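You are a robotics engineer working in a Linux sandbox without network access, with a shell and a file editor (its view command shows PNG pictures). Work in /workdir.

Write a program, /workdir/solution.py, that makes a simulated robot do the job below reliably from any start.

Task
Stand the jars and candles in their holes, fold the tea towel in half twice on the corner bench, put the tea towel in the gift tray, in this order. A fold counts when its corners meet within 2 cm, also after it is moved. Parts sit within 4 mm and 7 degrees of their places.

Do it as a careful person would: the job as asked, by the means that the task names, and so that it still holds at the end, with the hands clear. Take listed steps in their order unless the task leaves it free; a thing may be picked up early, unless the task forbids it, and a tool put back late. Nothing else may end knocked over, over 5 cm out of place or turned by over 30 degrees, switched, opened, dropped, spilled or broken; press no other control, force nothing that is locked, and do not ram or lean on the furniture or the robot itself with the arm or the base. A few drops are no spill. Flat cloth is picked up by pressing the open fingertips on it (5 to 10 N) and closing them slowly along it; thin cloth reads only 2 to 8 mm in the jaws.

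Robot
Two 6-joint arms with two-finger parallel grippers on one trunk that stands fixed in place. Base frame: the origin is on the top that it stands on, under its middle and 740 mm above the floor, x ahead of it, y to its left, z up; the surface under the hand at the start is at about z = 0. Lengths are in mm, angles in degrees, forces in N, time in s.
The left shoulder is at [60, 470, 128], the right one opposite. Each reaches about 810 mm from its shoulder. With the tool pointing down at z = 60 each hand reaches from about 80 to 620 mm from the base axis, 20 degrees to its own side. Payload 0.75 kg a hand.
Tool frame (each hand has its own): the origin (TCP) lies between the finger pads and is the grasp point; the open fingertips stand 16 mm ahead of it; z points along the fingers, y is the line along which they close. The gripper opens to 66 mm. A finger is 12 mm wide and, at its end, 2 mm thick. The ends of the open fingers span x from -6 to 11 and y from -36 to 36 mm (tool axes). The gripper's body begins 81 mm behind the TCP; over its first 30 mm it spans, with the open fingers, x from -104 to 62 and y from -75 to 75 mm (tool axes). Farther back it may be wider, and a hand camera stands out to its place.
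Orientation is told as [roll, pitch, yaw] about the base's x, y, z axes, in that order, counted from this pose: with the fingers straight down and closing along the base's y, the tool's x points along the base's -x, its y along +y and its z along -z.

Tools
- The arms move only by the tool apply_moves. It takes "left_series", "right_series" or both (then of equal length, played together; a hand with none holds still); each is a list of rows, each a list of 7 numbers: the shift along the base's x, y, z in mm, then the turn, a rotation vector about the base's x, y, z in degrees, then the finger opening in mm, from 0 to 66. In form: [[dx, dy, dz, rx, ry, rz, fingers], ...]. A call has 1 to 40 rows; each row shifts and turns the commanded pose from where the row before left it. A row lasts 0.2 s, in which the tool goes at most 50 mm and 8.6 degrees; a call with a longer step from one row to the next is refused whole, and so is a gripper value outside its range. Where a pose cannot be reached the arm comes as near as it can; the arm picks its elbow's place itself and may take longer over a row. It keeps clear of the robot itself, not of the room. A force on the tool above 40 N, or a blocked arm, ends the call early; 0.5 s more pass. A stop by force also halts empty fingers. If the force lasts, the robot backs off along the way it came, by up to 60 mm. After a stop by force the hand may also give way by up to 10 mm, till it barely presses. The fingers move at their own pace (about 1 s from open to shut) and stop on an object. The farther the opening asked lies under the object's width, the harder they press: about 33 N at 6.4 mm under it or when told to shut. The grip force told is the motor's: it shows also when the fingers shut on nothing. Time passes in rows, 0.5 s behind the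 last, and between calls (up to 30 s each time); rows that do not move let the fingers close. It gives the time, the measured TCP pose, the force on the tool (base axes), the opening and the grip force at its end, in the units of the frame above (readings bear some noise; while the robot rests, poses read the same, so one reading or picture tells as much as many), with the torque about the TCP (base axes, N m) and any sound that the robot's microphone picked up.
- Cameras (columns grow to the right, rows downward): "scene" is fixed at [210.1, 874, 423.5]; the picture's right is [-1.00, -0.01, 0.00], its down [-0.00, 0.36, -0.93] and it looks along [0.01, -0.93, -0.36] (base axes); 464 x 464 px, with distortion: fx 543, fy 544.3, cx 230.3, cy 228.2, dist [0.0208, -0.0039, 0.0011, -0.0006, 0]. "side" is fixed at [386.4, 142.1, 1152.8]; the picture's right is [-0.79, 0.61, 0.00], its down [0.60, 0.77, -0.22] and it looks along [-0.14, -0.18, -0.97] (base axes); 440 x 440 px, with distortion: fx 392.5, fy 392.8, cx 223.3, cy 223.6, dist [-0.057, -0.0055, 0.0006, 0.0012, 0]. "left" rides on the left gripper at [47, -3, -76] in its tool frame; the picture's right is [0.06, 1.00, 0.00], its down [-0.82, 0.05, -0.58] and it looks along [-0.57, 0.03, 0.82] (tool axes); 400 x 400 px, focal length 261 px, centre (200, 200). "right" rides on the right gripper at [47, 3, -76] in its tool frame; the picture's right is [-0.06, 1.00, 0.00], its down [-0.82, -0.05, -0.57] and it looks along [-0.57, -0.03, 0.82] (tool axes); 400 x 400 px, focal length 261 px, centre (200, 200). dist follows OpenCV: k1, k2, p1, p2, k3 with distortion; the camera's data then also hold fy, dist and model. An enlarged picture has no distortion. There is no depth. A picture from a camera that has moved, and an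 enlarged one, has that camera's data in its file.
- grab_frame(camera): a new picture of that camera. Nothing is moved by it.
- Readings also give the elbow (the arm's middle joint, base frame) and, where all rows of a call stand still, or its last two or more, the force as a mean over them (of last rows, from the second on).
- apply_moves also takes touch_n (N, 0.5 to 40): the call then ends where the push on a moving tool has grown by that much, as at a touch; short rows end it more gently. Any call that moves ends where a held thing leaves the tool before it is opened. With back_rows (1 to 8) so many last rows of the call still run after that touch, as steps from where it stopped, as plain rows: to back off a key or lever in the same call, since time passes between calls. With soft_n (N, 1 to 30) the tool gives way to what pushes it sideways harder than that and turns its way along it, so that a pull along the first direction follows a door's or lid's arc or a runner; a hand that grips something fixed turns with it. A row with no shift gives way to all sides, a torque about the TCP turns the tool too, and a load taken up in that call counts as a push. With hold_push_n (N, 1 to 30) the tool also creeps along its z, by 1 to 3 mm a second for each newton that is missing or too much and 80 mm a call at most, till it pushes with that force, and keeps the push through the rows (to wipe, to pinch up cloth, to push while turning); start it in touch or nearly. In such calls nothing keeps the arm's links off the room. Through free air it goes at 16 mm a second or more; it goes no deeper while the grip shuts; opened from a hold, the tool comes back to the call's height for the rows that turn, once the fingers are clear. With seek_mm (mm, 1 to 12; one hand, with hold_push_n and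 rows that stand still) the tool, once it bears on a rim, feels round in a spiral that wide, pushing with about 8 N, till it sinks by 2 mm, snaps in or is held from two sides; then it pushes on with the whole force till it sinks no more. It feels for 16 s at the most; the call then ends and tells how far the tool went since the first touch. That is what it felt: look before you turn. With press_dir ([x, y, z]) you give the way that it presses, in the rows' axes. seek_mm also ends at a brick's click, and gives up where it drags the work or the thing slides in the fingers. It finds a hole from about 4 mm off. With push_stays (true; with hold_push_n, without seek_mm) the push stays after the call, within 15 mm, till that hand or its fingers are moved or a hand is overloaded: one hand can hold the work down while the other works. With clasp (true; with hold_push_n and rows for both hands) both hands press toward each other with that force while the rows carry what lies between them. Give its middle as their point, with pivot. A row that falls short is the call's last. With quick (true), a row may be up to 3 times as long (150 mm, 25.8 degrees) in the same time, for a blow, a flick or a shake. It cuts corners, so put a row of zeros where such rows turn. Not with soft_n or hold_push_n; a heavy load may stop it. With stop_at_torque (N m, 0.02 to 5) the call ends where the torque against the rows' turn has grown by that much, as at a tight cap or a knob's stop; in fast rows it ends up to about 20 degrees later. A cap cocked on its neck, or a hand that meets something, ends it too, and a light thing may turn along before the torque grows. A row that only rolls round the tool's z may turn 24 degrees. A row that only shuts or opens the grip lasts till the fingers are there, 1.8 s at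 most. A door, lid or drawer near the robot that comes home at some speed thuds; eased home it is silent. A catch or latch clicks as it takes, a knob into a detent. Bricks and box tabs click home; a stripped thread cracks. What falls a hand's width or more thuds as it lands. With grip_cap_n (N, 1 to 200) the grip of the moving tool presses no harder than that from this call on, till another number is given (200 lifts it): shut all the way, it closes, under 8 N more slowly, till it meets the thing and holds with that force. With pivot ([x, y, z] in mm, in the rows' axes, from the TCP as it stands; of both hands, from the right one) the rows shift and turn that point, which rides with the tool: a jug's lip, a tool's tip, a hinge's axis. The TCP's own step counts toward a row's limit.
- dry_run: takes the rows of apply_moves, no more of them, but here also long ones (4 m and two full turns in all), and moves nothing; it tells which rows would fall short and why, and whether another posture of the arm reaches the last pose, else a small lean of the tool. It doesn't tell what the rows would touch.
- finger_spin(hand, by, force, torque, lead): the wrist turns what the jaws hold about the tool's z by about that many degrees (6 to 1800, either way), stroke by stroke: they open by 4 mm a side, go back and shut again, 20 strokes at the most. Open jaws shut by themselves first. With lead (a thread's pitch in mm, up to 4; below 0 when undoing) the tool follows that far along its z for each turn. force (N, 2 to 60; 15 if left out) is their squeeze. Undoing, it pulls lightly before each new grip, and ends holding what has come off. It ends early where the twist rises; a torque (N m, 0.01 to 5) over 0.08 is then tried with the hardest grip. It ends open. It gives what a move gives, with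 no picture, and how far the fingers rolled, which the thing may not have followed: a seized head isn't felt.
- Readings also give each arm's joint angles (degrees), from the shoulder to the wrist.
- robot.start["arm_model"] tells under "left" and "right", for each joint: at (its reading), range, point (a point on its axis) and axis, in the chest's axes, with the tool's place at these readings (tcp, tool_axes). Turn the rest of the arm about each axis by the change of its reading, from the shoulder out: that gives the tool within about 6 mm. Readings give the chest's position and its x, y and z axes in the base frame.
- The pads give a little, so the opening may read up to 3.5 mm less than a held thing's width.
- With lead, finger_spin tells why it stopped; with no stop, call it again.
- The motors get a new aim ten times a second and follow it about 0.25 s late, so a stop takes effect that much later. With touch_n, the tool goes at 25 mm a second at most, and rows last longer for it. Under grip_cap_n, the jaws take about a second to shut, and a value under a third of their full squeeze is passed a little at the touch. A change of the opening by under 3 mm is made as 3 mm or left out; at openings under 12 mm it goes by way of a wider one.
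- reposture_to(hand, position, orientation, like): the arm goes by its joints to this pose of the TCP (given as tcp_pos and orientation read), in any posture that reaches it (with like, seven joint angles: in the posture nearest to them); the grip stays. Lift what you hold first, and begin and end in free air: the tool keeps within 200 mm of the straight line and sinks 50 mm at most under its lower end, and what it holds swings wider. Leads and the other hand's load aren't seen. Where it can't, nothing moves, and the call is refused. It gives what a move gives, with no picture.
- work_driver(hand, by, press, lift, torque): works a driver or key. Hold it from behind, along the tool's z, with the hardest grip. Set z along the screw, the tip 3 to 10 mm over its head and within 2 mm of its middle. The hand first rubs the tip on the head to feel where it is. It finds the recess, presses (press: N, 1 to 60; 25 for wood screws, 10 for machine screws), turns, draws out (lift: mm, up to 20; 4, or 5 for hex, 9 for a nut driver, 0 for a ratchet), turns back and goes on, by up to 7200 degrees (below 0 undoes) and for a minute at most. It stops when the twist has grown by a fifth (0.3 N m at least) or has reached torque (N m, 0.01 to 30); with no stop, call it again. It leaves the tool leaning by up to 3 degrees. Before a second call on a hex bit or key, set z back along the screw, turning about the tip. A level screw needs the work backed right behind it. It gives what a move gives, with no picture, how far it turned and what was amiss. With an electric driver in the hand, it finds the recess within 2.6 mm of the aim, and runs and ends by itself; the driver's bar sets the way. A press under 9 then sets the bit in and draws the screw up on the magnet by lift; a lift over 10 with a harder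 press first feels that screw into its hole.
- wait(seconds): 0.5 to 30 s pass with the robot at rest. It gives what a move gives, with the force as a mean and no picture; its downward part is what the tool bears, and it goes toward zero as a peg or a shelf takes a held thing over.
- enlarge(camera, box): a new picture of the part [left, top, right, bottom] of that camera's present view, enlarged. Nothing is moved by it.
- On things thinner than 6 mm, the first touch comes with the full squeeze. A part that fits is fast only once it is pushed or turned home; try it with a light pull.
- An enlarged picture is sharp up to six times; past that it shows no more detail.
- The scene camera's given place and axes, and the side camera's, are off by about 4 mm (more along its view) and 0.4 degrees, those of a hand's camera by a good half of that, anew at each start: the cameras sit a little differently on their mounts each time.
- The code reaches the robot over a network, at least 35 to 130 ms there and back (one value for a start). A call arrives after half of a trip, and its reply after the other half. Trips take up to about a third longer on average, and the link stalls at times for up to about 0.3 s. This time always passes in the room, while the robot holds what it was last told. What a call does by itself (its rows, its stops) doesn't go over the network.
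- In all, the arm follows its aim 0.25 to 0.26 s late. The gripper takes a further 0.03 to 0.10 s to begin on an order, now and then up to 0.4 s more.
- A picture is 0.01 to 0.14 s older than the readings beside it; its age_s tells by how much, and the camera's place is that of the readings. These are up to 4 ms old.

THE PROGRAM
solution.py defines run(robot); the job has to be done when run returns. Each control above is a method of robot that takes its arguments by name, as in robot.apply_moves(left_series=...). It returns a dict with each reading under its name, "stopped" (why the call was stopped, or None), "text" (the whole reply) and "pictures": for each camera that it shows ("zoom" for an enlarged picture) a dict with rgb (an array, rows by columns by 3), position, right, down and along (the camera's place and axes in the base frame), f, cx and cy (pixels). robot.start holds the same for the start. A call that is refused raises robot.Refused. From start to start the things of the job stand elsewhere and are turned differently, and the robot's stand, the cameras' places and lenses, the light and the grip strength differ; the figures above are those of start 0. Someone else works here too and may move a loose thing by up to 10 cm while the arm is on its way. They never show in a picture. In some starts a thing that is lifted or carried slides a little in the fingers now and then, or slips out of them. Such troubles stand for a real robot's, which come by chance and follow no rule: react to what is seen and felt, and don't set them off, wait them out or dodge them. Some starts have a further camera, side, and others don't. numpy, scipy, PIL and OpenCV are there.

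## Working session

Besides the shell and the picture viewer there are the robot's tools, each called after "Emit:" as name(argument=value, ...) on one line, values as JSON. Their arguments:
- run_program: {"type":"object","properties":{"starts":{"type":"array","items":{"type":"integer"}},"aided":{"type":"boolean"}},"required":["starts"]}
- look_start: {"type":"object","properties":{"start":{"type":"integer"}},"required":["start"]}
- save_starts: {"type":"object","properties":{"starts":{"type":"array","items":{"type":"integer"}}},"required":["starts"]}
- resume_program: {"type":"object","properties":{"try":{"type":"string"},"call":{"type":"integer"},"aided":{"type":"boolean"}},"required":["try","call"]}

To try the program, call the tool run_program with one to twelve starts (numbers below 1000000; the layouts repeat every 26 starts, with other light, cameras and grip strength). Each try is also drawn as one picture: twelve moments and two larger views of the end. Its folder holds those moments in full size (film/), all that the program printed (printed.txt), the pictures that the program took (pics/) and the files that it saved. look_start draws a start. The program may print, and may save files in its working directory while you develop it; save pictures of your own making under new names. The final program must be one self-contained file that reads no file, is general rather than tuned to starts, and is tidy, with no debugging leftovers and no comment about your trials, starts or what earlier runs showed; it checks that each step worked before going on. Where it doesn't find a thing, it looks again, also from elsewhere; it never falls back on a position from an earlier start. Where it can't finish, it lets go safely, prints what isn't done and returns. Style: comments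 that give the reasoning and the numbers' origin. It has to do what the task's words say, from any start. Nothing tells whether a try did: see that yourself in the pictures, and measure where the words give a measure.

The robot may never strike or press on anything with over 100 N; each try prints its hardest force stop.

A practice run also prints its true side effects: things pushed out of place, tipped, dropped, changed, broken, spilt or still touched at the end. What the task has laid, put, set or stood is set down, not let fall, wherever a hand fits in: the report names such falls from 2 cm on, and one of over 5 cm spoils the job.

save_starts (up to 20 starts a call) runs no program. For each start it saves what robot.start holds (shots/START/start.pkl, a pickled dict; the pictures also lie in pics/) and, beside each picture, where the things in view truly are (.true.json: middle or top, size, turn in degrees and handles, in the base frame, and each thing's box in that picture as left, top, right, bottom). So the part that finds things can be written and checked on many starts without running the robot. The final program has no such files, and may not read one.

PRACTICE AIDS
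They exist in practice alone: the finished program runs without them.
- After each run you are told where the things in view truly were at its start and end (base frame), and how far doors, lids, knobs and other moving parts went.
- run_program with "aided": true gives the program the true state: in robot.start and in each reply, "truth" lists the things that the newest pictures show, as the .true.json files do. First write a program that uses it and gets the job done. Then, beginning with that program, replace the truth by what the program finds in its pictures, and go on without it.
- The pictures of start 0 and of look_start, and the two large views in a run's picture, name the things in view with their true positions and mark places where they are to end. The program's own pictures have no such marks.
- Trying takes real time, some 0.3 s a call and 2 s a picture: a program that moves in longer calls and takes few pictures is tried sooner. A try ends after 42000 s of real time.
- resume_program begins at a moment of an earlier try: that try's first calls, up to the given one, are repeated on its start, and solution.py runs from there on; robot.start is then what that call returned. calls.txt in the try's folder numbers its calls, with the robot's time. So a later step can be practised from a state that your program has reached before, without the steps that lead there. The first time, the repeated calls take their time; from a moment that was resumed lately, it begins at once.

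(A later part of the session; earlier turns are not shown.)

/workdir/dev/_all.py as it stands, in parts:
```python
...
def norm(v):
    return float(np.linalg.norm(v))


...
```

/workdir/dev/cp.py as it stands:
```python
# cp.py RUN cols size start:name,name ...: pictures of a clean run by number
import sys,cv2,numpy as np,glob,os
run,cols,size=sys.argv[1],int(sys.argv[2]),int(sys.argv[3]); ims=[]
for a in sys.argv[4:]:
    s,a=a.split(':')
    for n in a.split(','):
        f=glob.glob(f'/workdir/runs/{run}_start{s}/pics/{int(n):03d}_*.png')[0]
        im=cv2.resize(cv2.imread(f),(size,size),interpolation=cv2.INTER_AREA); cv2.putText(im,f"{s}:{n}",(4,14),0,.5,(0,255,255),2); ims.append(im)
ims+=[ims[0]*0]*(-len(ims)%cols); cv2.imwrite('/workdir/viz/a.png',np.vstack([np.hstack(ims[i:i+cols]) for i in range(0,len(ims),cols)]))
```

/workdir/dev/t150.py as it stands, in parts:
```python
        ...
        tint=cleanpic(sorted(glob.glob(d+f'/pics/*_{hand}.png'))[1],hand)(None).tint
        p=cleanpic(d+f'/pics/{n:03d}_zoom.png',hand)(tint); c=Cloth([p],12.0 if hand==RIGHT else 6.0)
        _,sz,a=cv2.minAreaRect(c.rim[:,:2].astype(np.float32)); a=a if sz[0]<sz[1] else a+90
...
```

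View /workdir/viz/a.png

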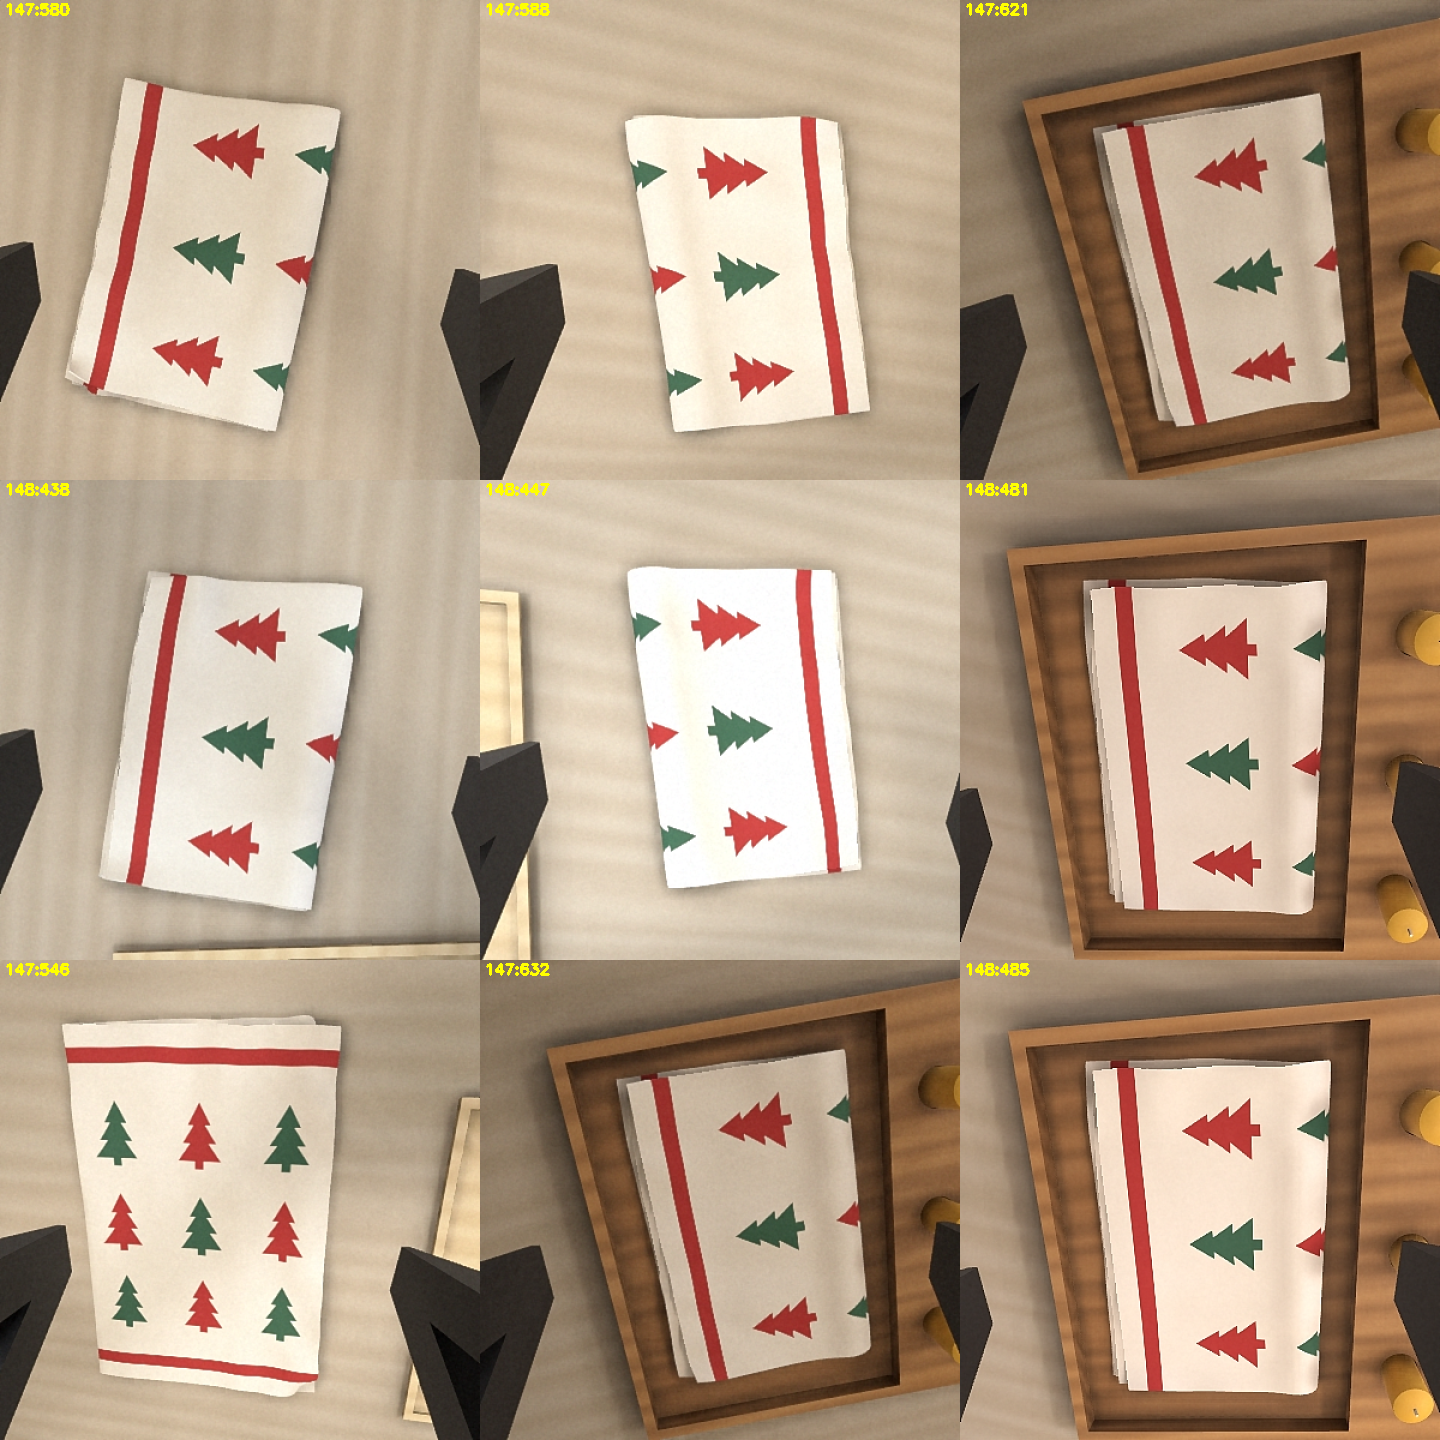

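```bash
cd /workdir && cat > dev/ends.py <<'E'
import numpy as np
from itertools import product
D={131:(65,(400,-336),(382,-340),(296,-380,10,300,-394,16,301,-378,7,300,-381,8)),
132:(-75,(259,-313),(262,-315),(209,-414,7,208,-417,9,212,-416,11,217,-417,12)),
133:(-178,(381,-200),(374,-198),(290,-131,7,289,-129,9,295,-129,10,286,-139,10)),
134:(-32,(309,-320),(323,-317),(285,-213,7,286,-212,14,278,-212,20,270,-212,18)),
135:(49,(368,-291),(365,-299),(257,-304,7,253,-307,9,256,-303,10,258,-310,11)),
136:(-58,(320,-429),(326,-432),(311,-544,7,319,-543,10,306,-537,14,319,-542,12)),
137:(-85,(358,-379),(357,-369),(294,-474,7,296,-477,9,289,-469,11,296,-473,11)),
138:(-116,(294,-299),(297,-293),(196,-355,7,199,-359,10,195,-354,13,203,-362,12)),
139:(160,(346,-225),(350,-238),(406,-323,7,410,-323,11,401,-322,10,410,-316,12)),
140:(144,(397,-125),(396,-127),(439,-231,7,439,-230,9,434,-233,11,439,-228,12)),
141:(100,(347,-187),(340,-187),(284,-276,7,281,-278,9,283,-282,12,291,-281,13)),
142:(3,(377,-281),(375,-279),(285,-218,7,282,-219,9,281,-219,11,275,-230,14)),
143:(-153,(292,-198),(298,-195),(181,-173,7,178,-175,9,182,-177,11,180,-179,12)),
144:(-97,(339,-182),(339,-178),(253,-252,7,251,-256,9,253,-257,10,259,-263,11)),
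145:(-108,(325,-443),(326,-445),(242,-510,7,238,-512,10,237,-515,12,243,-523,12)),
146:(-91,(280,-165),(285,-161),(206,-249,7,208,-253,10,206,-250,16,210,-256,15)),
147:(-8,(357,-408),(361,-408),(438,-484,7,426,-467,9,437,-486,12,438,-473,28)),
148:(13,(341,-517),(346,-516),(443,-566,7,442,-564,10,445,-560,14,445,-552,22)),
149:(180,(355,-175),(355,-171),(267,-109,7,264,-108,9,264,-108,10,256,-119,11)),
150:(88,(460,-357),(455,-351),(382,-431,7,379,-434,9,380,-436,11,385,-442,12)),
}
def table(D):
  rows=[]
  for s,(a,m,b,c) in D.items():
    a=np.radians(a); C=np.array(c,float).reshape(4,3); u=np.array([np.cos(a),np.sin(a),0]); v=np.array([-np.sin(a),np.cos(a),0])
    d=C.mean(0)-[*m,0]; u*=np.sign(d@u); v*=np.sign(d@v); R=(C-C[0])@np.array([u,v,[0,0,1]]).T
    rows.append(R[1:].ravel()); e=C[0]-[*b,0]
    print(s,'g%4.1f'%max(np.linalg.norm(x-y) for x,y in product(C,C)),' | '.join('%4.0f %4.0f %3.0f'%tuple(r) for r in R[1:]),' c0 in bay %.0f %.0f'%(e@u,e@v))
  print('median',np.median(rows,0).round(1)); print('sd',np.std(rows,0).round(1))
if __name__=='__main__': table(D)
E
python3 dev/ends.py
```

```text
131 g18.4   11  -10   6 |   -4   -4  -3 |   -1   -4  -2  c0 in bay 73 61
132 g 9.9    3    2   2 |    3   -2   4 |    5   -7   5  c0 in bay 82 77
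133 g13.5    1    2   2 |   -5    2   3 |    4   -8   3  c0 in bay 82 70
134 g18.6   -0    1   7 |    6   -3  13 |   13   -7  11  c0 in bay 87 68
135 g 7.3    5    1   2 |   -0    1   3 |    4   -5   4  c0 in bay 75 78
136 g14.9    3   -7   3 |   -9    1   7 |    3   -8   5  c0 in bay 87 72
137 g10.8    3   -2   2 |   -5    5   4 |   -1   -2   4  c0 in bay 99 72
138 g11.4    2   -4   3 |   -0    1   6 |    3   -9   5  c0 in bay 100 64
139 g11.0    4   -1   4 |   -5    1   3 |    1   -8   5  c0 in bay 82 61
140 g 7.1   -1   -1   2 |   -3    5   4 |   -2   -2   5  c0 in bay 96 59
141 g11.2    1    3   2 |    6    2   5 |    6   -6   6  c0 in bay 78 71
142 g17.1    3   -1   2 |    4   -1   4 |   11  -11   7  c0 in bay 87 66
143 g 7.9    4   -0   2 |    1   -4   4 |    4   -5   5  c0 in bay 94 73
144 g13.2    4    1   2 |    5   -1   3 |   10   -7   4  c0 in bay 84 76
145 g14.0    3    3   3 |    6    3   5 |   12   -5   5  c0 in bay 88 60
146 g11.4    4   -2   3 |    1   -0   9 |    7   -4   8  c0 in bay 89 77
147 g23.7  -14  -15   2 |   -1    2   5 |   -2  -11  21  c0 in bay 87 65
148 g20.6   -1   -2   3 |    3   -5   7 |    5  -13  15  c0 in bay 83 71
149 g15.4    3    1   2 |    3    1   3 |   11  -10   4  c0 in bay 88 62
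150 g12.4    3    3   2 |    5    2   4 |   11   -3   5  c0 in bay 82 70
median [ 3.1 -0.6  2.   1.   0.9  4.   4.6 -7.   5. ]
sd [4.4 4.5 1.4 4.4 2.7 3.  4.7 3.  4.6]
```

```bash
cd /workdir && ls runs/168_start147/pics/*_zoom.png | xargs -n1 basename | tr '\n' ' ' | sed 's/_zoom.png//g'; ls runs/168_start148/pics/*_zoom.png | xargs -n1 basename | tr '\n' ' ' | sed 's/_zoom.png//g'; python3 dev/cp.py 168 3 480 147:508,521,522,538,546 148:370,387,396,405
```

```text
009 014 019 021 024 026 029 049 050 336 337 349 350 365 366 382 383 407 408 423 425 439 440 455 456 471 472 487 488 508 509 521 522 538 546 580 588 621 632 007 009 012 014 018 021 023 026 028 037 038 329 330 341 342 357 358 370 371 387 396 405 438 447 481 485 
```

View /workdir/viz/a.png

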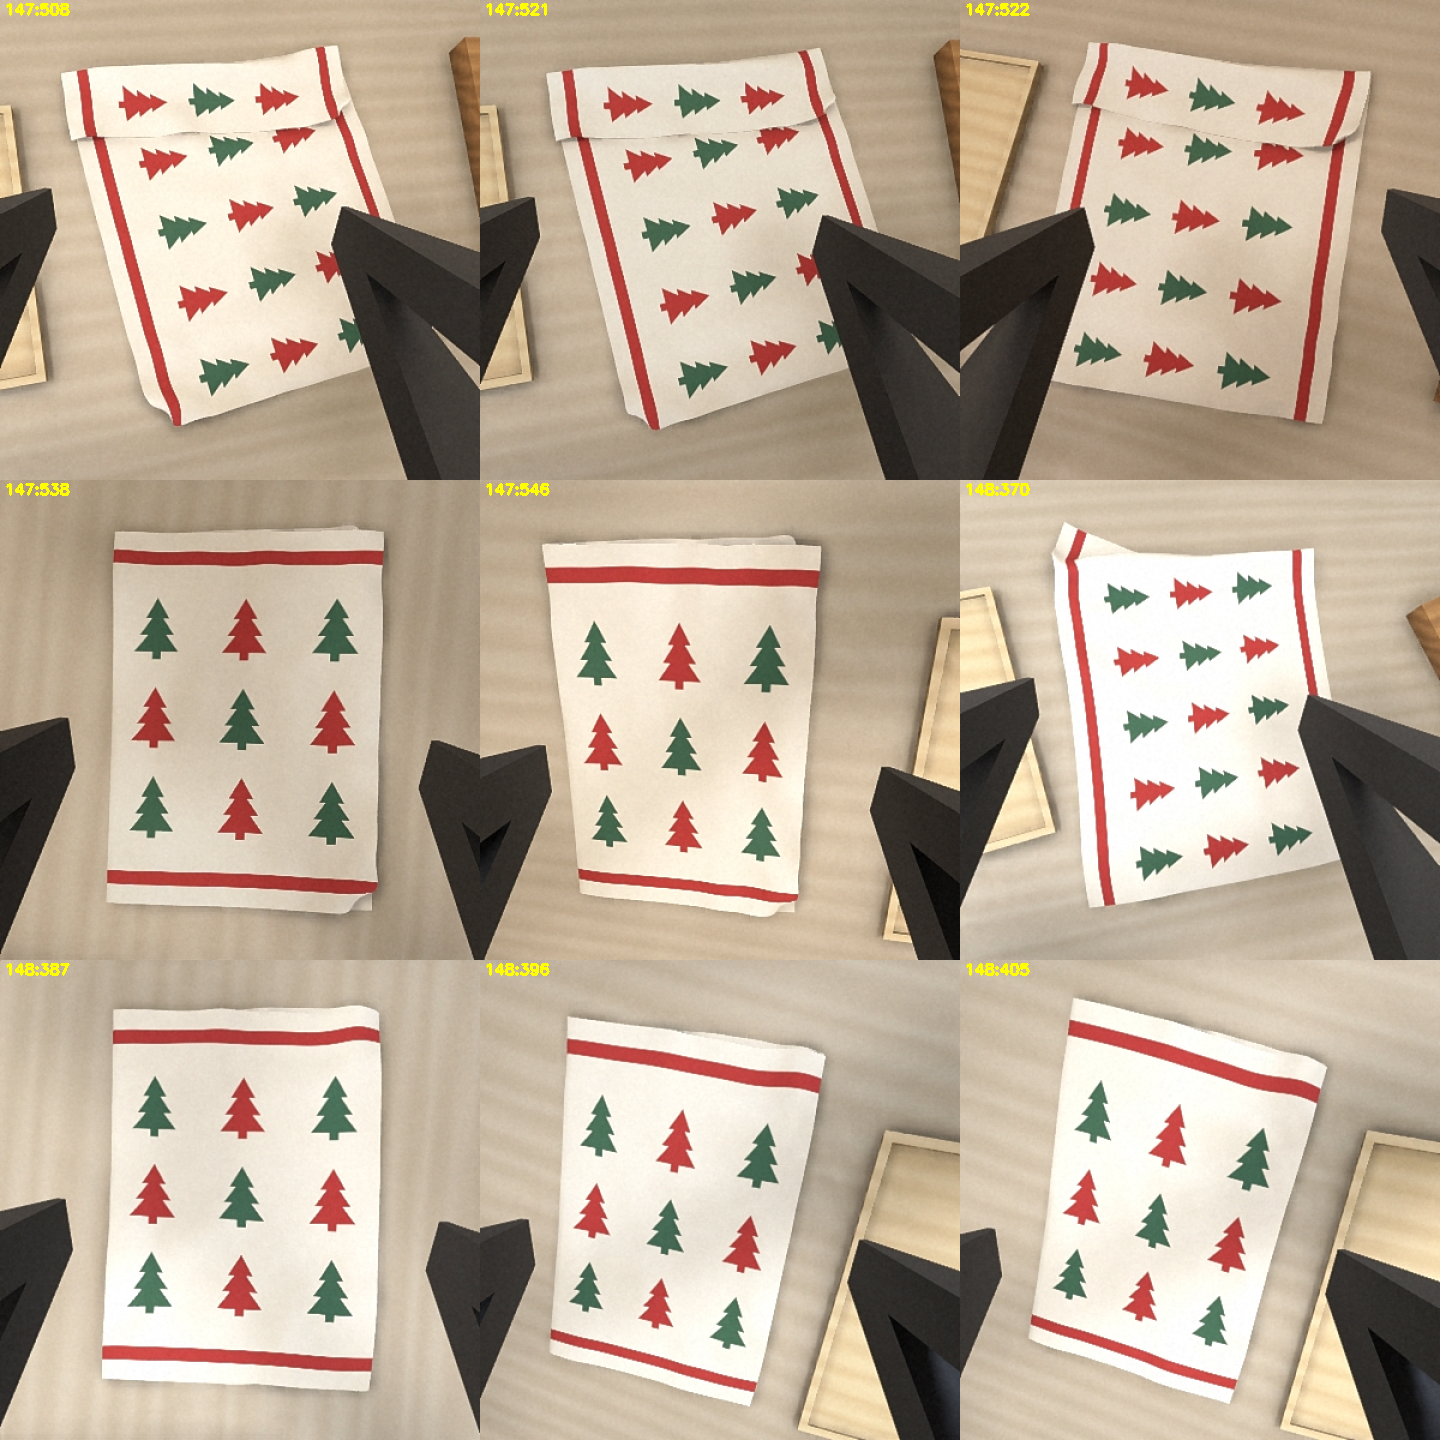

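```bash
cd /workdir && sed -n 1,215p src/80_spread.py
```

```text
# ---------------------------------------------------------------- handling cloth

# A grip sits this far inside a long edge, on the stripe.
GRIP_INSET = 21.0
# This opening gathers the top layer alone.
PINCH = 44


def tipped(hand, place, angle, roll=0.0, leans=range(15, 75, 3), opening=0, side=None):
    """The fingertips at `place`, closing along `angle` and tipped that way by `roll`.

    They lean to the right of it (`side` 1, as suits the left hand) or to the left by the first of
    `leans` that is within reach. With an `opening`, the place is that of the lower fingertip."""
    def leaning(lean):
        axes = turn(-roll * toward(angle + 90)) @ tool_axes(angle - 90 * (side or SIDE[hand]), lean)
        return tip_at(place + np.sign(opening * axes[2, 1]) * (opening / 2 + 1) * axes[:, 1], axes)

    return max(map(leaning, leans), key=lambda pose: min(joint_margin(hand, *pose), 2))


class ClothHands:
    """Looks at the towel, and presses, drags, pinches and carries it."""

    def __init__(self, body, eyes):
        self.body, self.eyes, self.site = body, eyes, Site(eyes)
        self.lane_middle, self.lane_angle = vec(320, 30, 0), 0.0
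        self.has_hung = False
        self.chance = np.random.default_rng(0)

    def tip(self, hand):
        place, axes = self.body.arm[hand].pose
        return place + axes @ TIP

    def in_lane(self, along, across, height=0.0):
        return self.lane_middle + turn_z(self.lane_angle) @ vec(along, across, height)

    def look(self):
        """The whole towel, seen by both hands from above the lane, or from elsewhere if need be."""
        def over_lane(x, y):
            middle = self.lane_middle + [x, y, 0]
            return {hand: looking_at(hand, middle + [-60, 130 * SIDE[hand], 380], middle + [80, 50 * SIDE[hand], 0],
                                     180 - 15 * SIDE[hand]) for hand in HANDS}

        bay, pictures = self.eyes.tray.to_base(BAY_MIDDLE, 0), []
        over_bay = {LEFT: parked(LEFT), RIGHT: looking_at(RIGHT, vec(320, bay[1] + 40, 420), bay, 0)}
        for poses in (over_lane(0, 0), over_lane(70, 0), over_bay, over_lane(0, 130), over_lane(0, -130),
                      over_lane(-70, 0), over_lane(0, -280)):
            self.body.travel(poses, opening=66)
            pictures += [self.eyes.look(hand) for hand in HANDS]
            for picture in pictures[-2:]:
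                self.site.notice(picture)
            cloth = Cloth(pictures)
            if cloth.whole:
                return Cloth(pictures + [self.eyes.look(hand, cloth.rim[::20], 50) for hand in HANDS])
        raise Trouble("the tea towel is not to be seen")

    def look_over(self, hand, points):
        """An enlarged picture of these points from above."""
        def score(pose):
            steepness, in_view = -pose[1][2, 2], self.eyes.room_in_view(hand, pose, points)
            return (20 * min(joint_margin(hand, *pose) - 3, 0) - 2 * overreach(hand, *pose)
                    + 40 * steepness + min(in_view, 25) - 0.05 * abs(joints(hand, *pose)[5]))

        middle = np.mean(points, axis=0)
        homeward = toward(heading(SHOULDER[hand] - middle))
        poses = [looking_at(hand, middle + back * homeward + height * UP, middle, facing)
                 for facing in range(0, 360, 15) for back, height in ((30, 330), (50, 390), (110, 400))]
        self.body.travel({hand: max(poses, key=score), OTHER[hand]: parked(OTHER[hand])}, opening=66)
        return self.eyes.look(hand, points, 15)

    def view(self, hand, height=3.0):
        return Cloth([self.eyes.look(hand)], height)

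    def views(self):
        return {hand: self.view(hand) for hand in HANDS}

    def shifts_seen(self, views, layers, places, within):
        """How far each hand sees the towel lie beside its layer, at its place; None where it cannot tell."""
        return {hand: layers[hand].shift_at(places[hand], views[hand].trees(), within) for hand in views}

    def sight(self, poses, layers, places):
        """The shifts as seen from these poses close above the towel.

        From the height of an overview the two hands disagree by up to 10 mm."""
        self.body.travel(poses, opening=66, height=120)
        shifts = self.shifts_seen(self.views(), layers, places, 16)
        if any(shift is None for shift in shifts.values()):
            raise Slip
        return shifts

    def touch_down(self, poses, opening, push, rows=3):
        """Sets the fingertips on the cloth from above, in one steady descent so that both bear."""
        body = self.body
        for hand in HANDS:
            if hand not in [*poses, *self.holding()] and abs(body.arm[hand].place[1]) < 300:
                body.park([hand])
        body.travel({hand: lifted(pose, 50) for hand, pose in poses.items()}, opening=opening, height=120)
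        body.follow({hand: [lifted(pose, 16)] for hand, pose in poses.items()}, speed=100)
        body.follow({hand: [lifted(pose, -1)] for hand, pose in poses.items()}, speed=40, bearing=True)
        body.fingers(poses, [opening] * rows, hold_push_n=push)

    def come_down(self, poses):
        """Brings the hands exactly to these poses just above the bench."""
        self.carry([{hand: lifted(pose, 14) for hand, pose in poses.items()}])
        self.body.settle(poses, speed=60)

    def lift_off(self, hands, by=50):
        """Raises the fingertips, after taking back the 20 mm by which a push leaves the command below them."""
        rows = {}
        for hand in hands:
            arm = self.body.arm[hand]
            rest = within_reach(hand, *lifted(arm.pose, by))[0] - arm.place - 15 * UP
            rows[hand] = [vec(step, 0, 0, 0, arm.asked_opening).tolist()
                          for step in (20 * UP, 15 * UP, rest / 2, rest / 2)]
        self.body.apply(rows)

    def glide(self, paths, step=14.0, **options):
        """Shifts and turns the commands as they stand, level, by the steps between the given poses."""
        rows = {hand: [] for hand in paths}
        for k in range(1, len(next(iter(paths.values())))):
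            moves = {hand: vec(on_bench(path[k][0] - path[k - 1][0]), rotvec(path[k][1] @ path[k - 1][1].T))
                     for hand, path in paths.items()}
            count = int(max(max(norm(move[:3]) / step, norm(move[3:]) / 6) for move in moves.values())) + 1
            for hand, move in moves.items():
                rows[hand] += [vec(move / count, self.body.arm[hand].asked_opening).tolist()] * count
        return self.body.apply(rows, **options)

    def press_on(self, tracks, push, turned=0.0):
        """Presses shut fingertips on the first of each hand's places; gives poses for them all, or None.

        `turned` tells how far the cloth has turned at each. The fingers follow that as far as they can,
        or they would twist a ripple into it."""
        def way(hand, yaw, lean, share):
            track = tracks[hand]
            yaws = yaw + share * turned * np.ones(len(track))
            poses = [tip_at(place, tool_axes(along, lean)) for place, along in zip(track, yaws)]
            return (0.5 * lean + 0.1 * abs(wrap(yaw - heading(track[0] - SHOULDER[hand]))) + 30 * (1 - share)
                    + max(overreach(hand, *pose) for pose in poses)), poses

        choices = list(product(range(0, 360, 30), (0, 15, 30), (1, 0.5, 0) if np.any(turned) else [1]))
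        paths, short = self.site.best_ways({hand: [way(hand, *choice) for choice in choices] for hand in tracks}, 0)
        if short > 4:
            return None
        self.touch_down({hand: path[0] for hand, path in paths.items()}, 0, push, rows=2)
        return paths

    def drag(self, tracks, turned=0.0, push=3):
        """Draws the cloth along each hand's list of places; says whether they were within reach."""
        if paths := self.press_on(tracks, push, turned):
            self.glide(paths, hold_push_n=push)
            self.lift_off(paths)
        return bool(paths)

    def pinch(self, poses, push):
        """Gathers a ridge of cloth in each hand; steps of 4 mm make the jaws shut evenly."""
        self.touch_down(poses, PINCH, push)
        if self.body.fingers(poses, [*range(PINCH - 4, 11, -4), 0], hold_push_n=push):
            self.body.fingers(poses, [0, 0])

    def empty(self, hands):
        """Those of the hands that hold no cloth: a doubled layer reads 2 mm or more."""
        return [hand for hand in hands if self.body.arm[hand].opening < 1.3]

    def take_up(self, ways, again=2):
        """Pinches the cloth in the best of these ways and lifts it a little; gives the poses, or None.

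        A pinch comes up empty where only one fingertip bears, so it is tried again, tilted either way."""
        paths, short = self.site.best_ways(ways, PINCH)
        if short > 4:
            return None
        poses = {hand: path[0] for hand, path in paths.items()}
        self.pinch(poses, 8)
        for tilt in (0.8, -0.8)[:again]:
            if empty := self.empty(poses):
                self.let_go(empty)
                self.pinch({hand: (poses[hand][0], poses[hand][1] @ turn([tilt, 0, 0])) for hand in empty}, 10)
        if not self.empty(poses):
            self.lift_off(poses, 30)
        if self.empty(poses):
            self.let_go(list(poses))
            return None
        return poses

    def let_go(self, hands):
        self.body.fingers(hands, [PINCH])
        self.lift_off(hands)

    @staticmethod
    def edge_grips(edge, inward):
        """Ways to pinch up a ridge that ends at this place of a long edge: best on the stripe."""
        return [(abs(lean - 12) + 3 * deeper,
                 [tip_at(edge + (GRIP_INSET + deeper) * inward, tool_axes(heading(inward), lean))])
                for lean in range(-12, 46, 6) for deeper in (0, 7, 14, 21)]

    @staticmethod
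    def held_span(hand, pose, edge):
        """How far beside the towel's middle line a hand has to stay for the ridge to be just taut."""
        return SIDE[hand] * (WIDTH / 2 + 1 - norm(on_bench(pose[0] + pose[1] @ TIP - edge)))

    def facing_poses(self, middle, spans, roll=0.0, least_lean=15):
        """Both hands facing each other about `middle`, leaning in as little as their reach allows.

        `spans` gives each fingertip's place along and across the lane; `roll` tips the fingers along it."""
        return {hand: tipped(hand, middle + turn_z(self.lane_angle) @ vec(spans[hand], 0), self.lane_angle, roll,
                             range(least_lean, 75, 3)) for hand in HANDS}

    def holding(self):
        return [hand for hand in HANDS if self.body.arm[hand].asked_opening == 0 and not self.empty([hand])]

    def carry(self, steps, **options):
        """Takes the hands through these sets of poses; raises Slip unless they arrive with what they held."""
        holding = [] if "opening" in options else self.holding()
        stopped = self.body.follow({hand: [poses[hand] for poses in steps] for hand in steps[0]}, **options)
```

```bash
cd /workdir && cat src/75_site.py && sed -n 1,226p src/20_motion.py
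```

```text
# ---------------------------------------------------------------- the room left for the towel

# The board's floor and rim are 6 and 10 mm high; a candle on it or in its hole reaches up to 80 mm.
BOARD_FLOOR, BOARD_TOP, PARTS_TOP = 6.0, 10.0, 80.0


def rectangle(middle, angle, half, count=12):
    return vec(middle[:2], 0) + raised(box_sides(0, vec(half), count)[0] / 0.975, 0) @ turn_z(angle).T


def cheapest(choices, costs, lack):
    """The choice for which cost and `lack` are least together; the latter is slow to work out."""
    best = (np.inf, None)
    for index in np.argsort(costs):
        if costs[index] >= best[0]:
            break
        best = min(best, (costs[index] + lack(choices[index]), choices[index]), key=lambda entry: entry[0])
    return best[1]


class Site:
    """What the towel and the hands have to keep clear of: tray, board, parts, trunk and wall."""

    def __init__(self, eyes):
        self.eyes = eyes
        self.plan = Plan((0, -100), (660, 620), 2.0)
        self.board = np.zeros(self.plan.shape, bool)
        self.from_board = np.full(self.plan.shape, 500.0)
        self.loose_parts = []

    def notice(self, picture):
        """Marks the board where the picture shows its tan, and clears it where it shows bench or towel."""
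        seen = self.plan.draw(picture.lens, shrink(picture.free & (picture.light > 35), 2), BOARD_TOP) > 0.99
        warmth = self.plan.draw(picture.lens, blur(picture.warmth, 1.0), BOARD_TOP)
        yellow = self.plan.draw(picture.lens, picture.yellow, BOARD_TOP)
        tan = seen & (warmth > 0.11) & (yellow > -0.12) & (self.eyes.tray.distance(self.plan.xy) > 150)
        board = self.board & ~(seen & (warmth < 0.07)) | tan
        for piece in pieces(grow(shrink(board, 3), 3), 1000)[:1]:
            hull = cv2.convexHull(border(piece))
            self.board = cv2.fillConvexPoly(np.zeros(self.plan.shape, np.uint8), hull, 1) > 0
            self.from_board = distance_to(self.board) - distance_to(~self.board)
            self.from_board *= self.plan.step

    @property
    def board_edge(self):
        return np.min(self.plan.xy[self.board][:, 1], initial=250.0)

    def board_gap(self, points):
        return sample(self.from_board, self.plan.cell(points), 300.0)

    def gap(self, points):
        """Level distance to the nearest thing. Cloth may brush the board, which is low and empty."""
        points = np.asarray(points)
        return np.min([self.eyes.tray.distance(points), self.board_gap(points) + 6, WALL_X - points[..., 0],
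                       np.linalg.norm(points[..., :2], axis=-1) - 55], axis=0)

    def room(self, hand, pose, opening):
        """The least gap that an arm in this pose leaves to any of these things."""
        balls, tray = arm_balls(hand, *pose, opening), self.eyes.tray
        places, radii = balls[:, :3], balls[:, 3]
        tall = [(tray.to_base(at, 0), PART_RADIUS[kind]) for kind, at in HOLES]
        tall += [(part.middle, part.radius + 5) for part in self.loose_parts]
        prisms = [(np.maximum(tray.distance(places), -tray.distance(places, BAY_MIDDLE, BAY_HALF)), TRAY_TOP),
                  (self.board_gap(places), BOARD_TOP)]
        prisms += [(np.linalg.norm((places - foot)[:, :2], axis=1) - radius, PARTS_TOP) for foot, radius in tall]
        gaps = [np.hypot(np.maximum(beside, 0), np.maximum(places[:, 2] - top, 0)) - radii for beside, top in prisms]
        # The balls behind the fingers are some 15 mm larger than the hand.
        above_bench = (places[:, 2] - radii)[2 * len(FINGER_BALLS):] + 15
        # Where the tray stands farther to the right, so does the wall.
        wall_y = min(WALL_Y, tray.to_base(TRAY_CORNERS, 0)[:, 1].min() - 20)
        walls = np.minimum(WALL_X - places[:, 0], places[:, 1] - wall_y) - radii
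        return min(np.min(gaps), above_bench.min(), walls.min(), ball_gap(balls, TRUNK_BALLS))

    def lack(self, steps, opening):
        """By how many mm or degrees the worst of these sets of poses is out of reach or too near to something."""
        return max(max(2 - joint_margin(hand, *pose), 5 - self.room(hand, pose, opening), 0)
                   + max(8 - clearance(poses, opening), 0) for poses in steps for hand, pose in poses.items())

    def crowding(self, middles, angle, half):
        """How badly a rectangle of cloth at each of these places would run against something."""
        gaps = self.gap(np.asarray(middles)[..., None, :] + rectangle((0, 0), angle, half, 16))
        return np.maximum(14 - gaps.min(-1), 0) ** 2 / 14 + 0.05 * np.maximum(40 - gaps.min(-1), 0)

    def way_for(self, half, start, goal, handles):
        """The least crowded way for a rectangle of cloth between two poses (middle, angle).

        It goes in steps of up to 10 degrees and 30 mm, and keeps its `handles` well within reach."""
        plan = Plan((120, -200), (470, 300), 10.0)
        turned = wrap(goal[1] - start[1])
        angles = start[1] + turned * vec([0] * 4, np.linspace(0, 1, int(abs(turned) / 10) + 2), [1] * 4)
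        effort = 0.15 * (np.mgrid[-3:4, -3:4] ** 2).sum(0)
        totals = [np.linalg.norm(plan.points(0) - start[0], axis=2) ** 2]
        for angle in angles:
            cost = self.crowding(plan.points(0), angle, half)
            for hand, handle in handles.items():
                places = plan.points(0) + turn_z(angle) @ handle
                cost += np.maximum(170 - np.linalg.norm(places, axis=2), 0)
                cost += np.maximum(np.linalg.norm(places - on_bench(SHOULDER[hand]), axis=2) - 590, 0)
            totals.append(cost + ndimage.grey_erosion(totals[-1], structure=-effort, mode="nearest"))
        way = [goal]
        for total, angle in zip(totals[:0:-1], angles[::-1]):
            step = ((plan.points(0) - way[-1][0]) ** 2).sum(2) / plan.step ** 2
            way.append((plan.points(0).reshape(-1, 3)[(total + 0.15 * step + 1e3 * (step > 19)).argmin()], angle))
        return [start] + way[::-1]

    def best_ways(self, ways, opening):
        """Picks from each hand's list of (cost, poses) so that all is within reach and keeps clear.

        Gives the poses for each hand, and by how many mm or degrees the best choice still falls short."""
        def lack(hand, poses):
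            rolls = [joints(hand, *pose)[5] for pose in poses]
            wraps_round = np.abs(np.diff(rolls)).max(initial=0) > 150
            return (max(2 - min(joint_margin(hand, *pose) for pose in poses), 0) + 50 * wraps_round
                    + max(5 - min(self.room(hand, pose, opening) for pose in poses), 0))

        ranked = [sorted(((cost + 10 * (short := lack(hand, poses)), short, poses) for cost, poses in options),
                         key=lambda way: way[0])[:20] for hand, options in ways.items()]
        best = (np.inf, np.inf, None)
        for choice in sorted(product(*ranked), key=lambda choice: sum(way[0] for way in choice)):
            cost, short = (sum(way[i] for way in choice) for i in (0, 1))
            if cost >= best[0]:
                break
            paths = dict(zip(ways, (way[2] for way in choice)))
            close = max(10 - min(clearance(dict(zip(paths, poses)), opening) for poses in zip(*paths.values())), 0)
            best = min(best, (cost + 10 * close, short + close, paths), key=lambda entry: entry[0])
        return best[2], best[1]

    def lane(self):
        """The middle and heading of the roomiest place for the flat towel that both hands reach."""
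        def score(lane):
            middle, angle = lane
            room = self.gap(rectangle(middle, angle, (LENGTH / 2, WIDTH / 2), 24)).min()
            return min(room, 15) + 0.2 * min(room, 45) - 0.1 * abs(middle[1] - 20) - 0.4 * abs(angle)

        return max(((vec(320, y, 0), angle) for y in range(-60, 171, 4) for angle in range(-12, 13, 2)), key=score)


# ---------------------------------------------------------------- moving

ROW_TIME, ROW_TURN, MAX_ROWS = 0.2, 7.8, 40


def parked(hand):
    return vec(300, 330 * SIDE[hand], 280), tool_axes(0)


class Arm:
    """One arm: its last reading, and how far each joint's command stands ahead of it (its play).

    The command itself is never told. For each joint, a Kalman filter over the play and the
    friction's size learns both from where the free arm comes to rest."""

    def __init__(self, hand):
        self.hand = hand
        self.play, self.friction = np.zeros(6), np.ones(6)
        self.doubt = np.tile(np.diag([1.0, 0.25 ** 2]), (6, 1, 1))
        self.asked_opening = None
        self.bias = PoseBias(hand)

    def read(self, reply):
        get = lambda name: reply[f"{self.hand}_{name}"]
        self.read_place = vec(get("tcp_pos"))
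        self.read_axes = Rotation.from_euler("xyz", get("orientation"), degrees=True).as_matrix() @ FINGERS_DOWN
        self.force = vec(get("wrist_force"))
        # The elbow is straight at a reading of 11 degrees.
        self.turned_over = get("joint angles")[3] < 11
        self.opening = get("opening")
        self.grip = get("grasp_force")
        if self.asked_opening is None:
            self.asked_opening = 0.0 if self.grip > 5 else min(self.opening, 66.0)

    @property
    def pose(self):
        return self.bias.true_pose(self.read_place, self.read_axes)

    @property
    def place(self):
        return self.pose[0]

    @property
    def axes(self):
        return self.pose[1]

    def command(self, q):
        frames, _, _, tcp = links(self.hand, q + joint_lag(self.hand, q)[0] + self.play)
        return tcp, frames[5]

    def rows(self, poses, opening):
        """Rows that take the arm through `poses` (as read), with the joints' lag allowed for."""
        q = joints(self.hand, self.read_place, self.read_axes)
        place, axes = self.command(q)
        rows, play = [], self.play
        for pose in poses:
            next_q = joints(self.hand, *pose)
            friction = joint_lag(self.hand, next_q)[1] * self.friction
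            self.play = np.clip(self.play + 5 * (next_q - q), -friction, friction)
            next_place, next_axes = self.command(next_q)
            rows.append(vec(next_place - place, rotvec(next_axes @ axes.T), opening).tolist())
            q, place, axes = next_q, next_place, next_axes
        self.play = play
        return rows

    def moved(self, rows, reply, bearing):
        """Takes a move's reply; what the rows asked and the joints did not follow is their play."""
        before = expected = joints(self.hand, self.read_place, self.read_axes)
        place, axes = self.command(before)
        for row in rows:
            place, axes = place + row[:3], turn(row[3:6]) @ axes
            asked = joints(self.hand, place, axes)
            weight, friction = joint_lag(self.hand, expected)
            way = np.clip((asked - weight - expected) / (friction * self.friction), -1, 1)
            expected = asked - weight - way * friction * self.friction
        self.read(reply)
        self.asked_opening = rows[-1][6]
        q = joints(self.hand, self.read_place, self.read_axes)
        weight, friction = joint_lag(self.hand, q)
        self.play = asked - q - weight
        if reply["stopped"] or f"{self.hand} hand out of reach" in reply["text"]:
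            self.play = np.clip(-weight, -friction, friction)
        elif not bearing:
            self.doubt[:, 0, 0] += (0.15 * friction) ** 2 * (abs(q - before).sum() / 20 + 0.1)
            for j in range(6):
                if abs(q[j] - before[j]) > 0.08 and abs(way[j]) > 0.9:
                    self.learn_play(j, np.sign(way[j]) * friction[j])
                elif abs(self.play[j]) > friction[j] * self.friction[j]:
                    self.learn_play(j, np.sign(self.play[j]) * friction[j])

    def learn_play(self, j, edge):
        """Joint j was dragged along, so its play is truly at this edge of the friction's band."""
        slopes, noise = vec(1, edge), (0.3 * abs(edge) + 0.02) ** 2
        surprise = self.play[j] - edge * self.friction[j]
        if surprise ** 2 > 6 * (slopes @ self.doubt[j] @ slopes + noise):
            # The robot has shifted the command by itself, as it does to keep up a push.
            self.doubt[j, 0, 0] += 25 * surprise ** 2
        gain = self.doubt[j] @ slopes / (slopes @ self.doubt[j] @ slopes + noise)
        self.doubt[j] -= np.outer(gain, slopes @ self.doubt[j])
        self.play[j] -= gain[0] * surprise
        self.friction[j] = np.clip(self.friction[j] + gain[1] * surprise, 0.4, 1.8)


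class Body:
    """Moves the two arms along straight lines between true poses."""

    def __init__(self, robot):
        self.robot = robot
        self.arm = {hand: Arm(hand) for hand in HANDS}
        for arm in self.arm.values():
            arm.read(robot.start)

    def apply(self, series, bearing=False, **options):
        """Plays rows for one hand or both; gives why they were stopped, or None.

        `bearing` tells that the move ends against something, which says nothing about friction."""
        parts = np.max([[np.ceil(max(norm(row[:3]) / 49.5, norm(row[3:6]) / 8.5, 1)) for row in rows]
                        for rows in series.values()], axis=0).astype(int).tolist()
        series = {hand: [[v / n for v in row[:6]] + row[6:] for row, n in zip(rows, parts) for _ in range(n)]
                  for hand, rows in series.items()}
        count = len(next(iter(series.values())))
        for first in range(0, count, MAX_ROWS):
            part = {hand: rows[first:first + MAX_ROWS] for hand, rows in series.items()}
            reply = self.robot.apply_moves(**{f"{hand}_series": rows for hand, rows in part.items()}, **options)
            for hand, arm in self.arm.items():
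                if hand in part:
                    arm.moved(part[hand], reply, bearing or "hold_push_n" in options)
                else:
                    arm.read(reply)
            self.reply = reply
            if reply["stopped"]:
                return reply["stopped"]
        return None

    def follow(self, paths, speed=220.0, opening=None, rest=1, **options):
        """Takes each hand in `paths` through its list of (place, axes), the hands in step."""
        knots = {}
        for hand, path in paths.items():
            arm = self.arm[hand]
            places, axes = zip((arm.read_place, arm.read_axes), *(arm.bias.read_pose(*pose) for pose in path))
            knots[hand] = np.array(places), Rotation.from_matrix(np.array(axes))
        length = np.max([np.maximum(np.linalg.norm(np.diff(places, axis=0), axis=1) / (speed * ROW_TIME),
                                    np.degrees((turns[1:] * turns[:-1].inv()).magnitude()) / ROW_TURN)
                         for places, turns in knots.values()], axis=0)
        times = vec(0, np.cumsum(np.maximum(length, 1e-3)))
        ticks = np.linspace(0, times[-1], int(np.ceil(times[-1])) + 1)[1:]
        series = {}
        for hand, (places, turns) in knots.items():
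            arm = self.arm[hand]
            poses = zip(np.array([np.interp(ticks, times, column) for column in places.T]).T,
                        Slerp(times, turns)(ticks).as_matrix())
            asked = arm.asked_opening if opening is None else opening
            series[hand] = arm.rows(poses, asked) + [[0] * 6 + [asked]] * rest
        return self.apply(series, **options)

    def move(self, hand, place, axes=None, **options):
        axes = self.arm[hand].axes if axes is None else axes
        return self.follow({hand: [(vec(place), axes)]}, **options)

    def route(self, hand, goal, height, spread):
        """Up to `height`, outward by `spread`, by the joints to the same beside the goal, and in to it."""
        ends = [within_reach(hand, vec(place[:2], height), axes) if place[2] < height else (place, axes)
                for place, axes in (self.arm[hand].pose, goal)]
        floor = min(place[2] for place, _ in ends)
        aside = [joints(hand, place + [0, SIDE[hand] * spread, 0], axes) for place, axes in ends]
        between = [links(hand, q) for q in np.linspace(*aside, 14)]
        between = [(vec(tcp[:2], max(tcp[2], floor)), frames[5]) for frames, _, _, tcp in between]
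        return [ends[0]] + between + [ends[1], goal]

    def routes(self, goals, height):
        """The most direct routes for the hands in `goals` on which the arms keep apart.

        If need be, they use up the 15 mm by which the hands' balls are too large."""
        still = {hand: self.arm[hand].pose for hand in HANDS if hand not in goals}
        for gap, (spread, lift) in product((20, 0, -15), ((0, 0), (70, 0), (150, 0), (150, 120), (240, 120))):
            paths = {hand: self.route(hand, goal, height + lift, spread) for hand, goal in goals.items()}
            gaps = [clearance({**still, **dict(zip(paths, poses))}, 40) for poses in zip(*paths.values())]
            if min(gaps) >= min(gap, gaps[0] - 3, gaps[-1] - 3):
                return paths
        raise Trouble("the arms are in each other's way")

    def restore_elbow(self, hand):
        """Brings back an elbow that has turned over at full stretch, which no row can do."""
        arm = self.arm[hand]
        place, axes = within_reach(hand, arm.read_place + 30 * UP, arm.read_axes)
        arm.read(self.robot.reposture_to(
            hand=hand, position=place.tolist(), like=np.insert(joints(hand, place, axes), 2, 0).tolist(),
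            orientation=Rotation.from_matrix(axes @ FINGERS_DOWN).as_euler("xyz", degrees=True).tolist()))
        arm.play = np.zeros(6)

    def travel(self, goals, height=150.0, **options):
        """Moves to the poses in `goals`, not sideways below `height`.

        Up there the joints go straight to their goal, so no joint leaves its range on the way.
        A row that brushes the end of the reach ends its call; the rest is then planned anew."""
        for _ in range(3):
            stopped = self.follow(self.routes(goals, height), **options)
            if stuck := [hand for hand in goals if self.arm[hand].turned_over and self.arm[hand].place[2] > 80]:
                for hand in stuck:
                    self.restore_elbow(hand)
            elif stopped or all(norm(self.arm[hand].place - pose[0]) < 25 for hand, pose in goals.items()):
                break
        return stopped

    def park(self, hands=HANDS, **options):
        return self.travel({hand: parked(hand) for hand in hands}, **options)

    def settle(self, goals, tolerance=2.0, tries=3, **options):
        """Moves to the poses in `goals` and takes up what the soft joints leave over."""
        for _ in range(tries):
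            stopped = self.follow({hand: [pose] for hand, pose in goals.items()}, rest=1, **options)
            goals = {hand: pose for hand, pose in goals.items()
                     if norm(self.arm[hand].place - pose[0]) > tolerance}
            if stopped or not goals:
                return stopped
        return None

    def shift(self, shifts, rows=1, **options):
        """Shifts the command as it stands, as is needed while a hand bears on something."""
        return self.apply({hand: [vec(vec(by) / rows, 0, 0, 0, self.arm[hand].asked_opening).tolist()] * rows
                           for hand, by in shifts.items()}, **options)

    def fingers(self, hands, openings, **options):
        return self.apply({hand: [[0] * 6 + [float(o)] for o in openings] for hand in hands}, **options)
```

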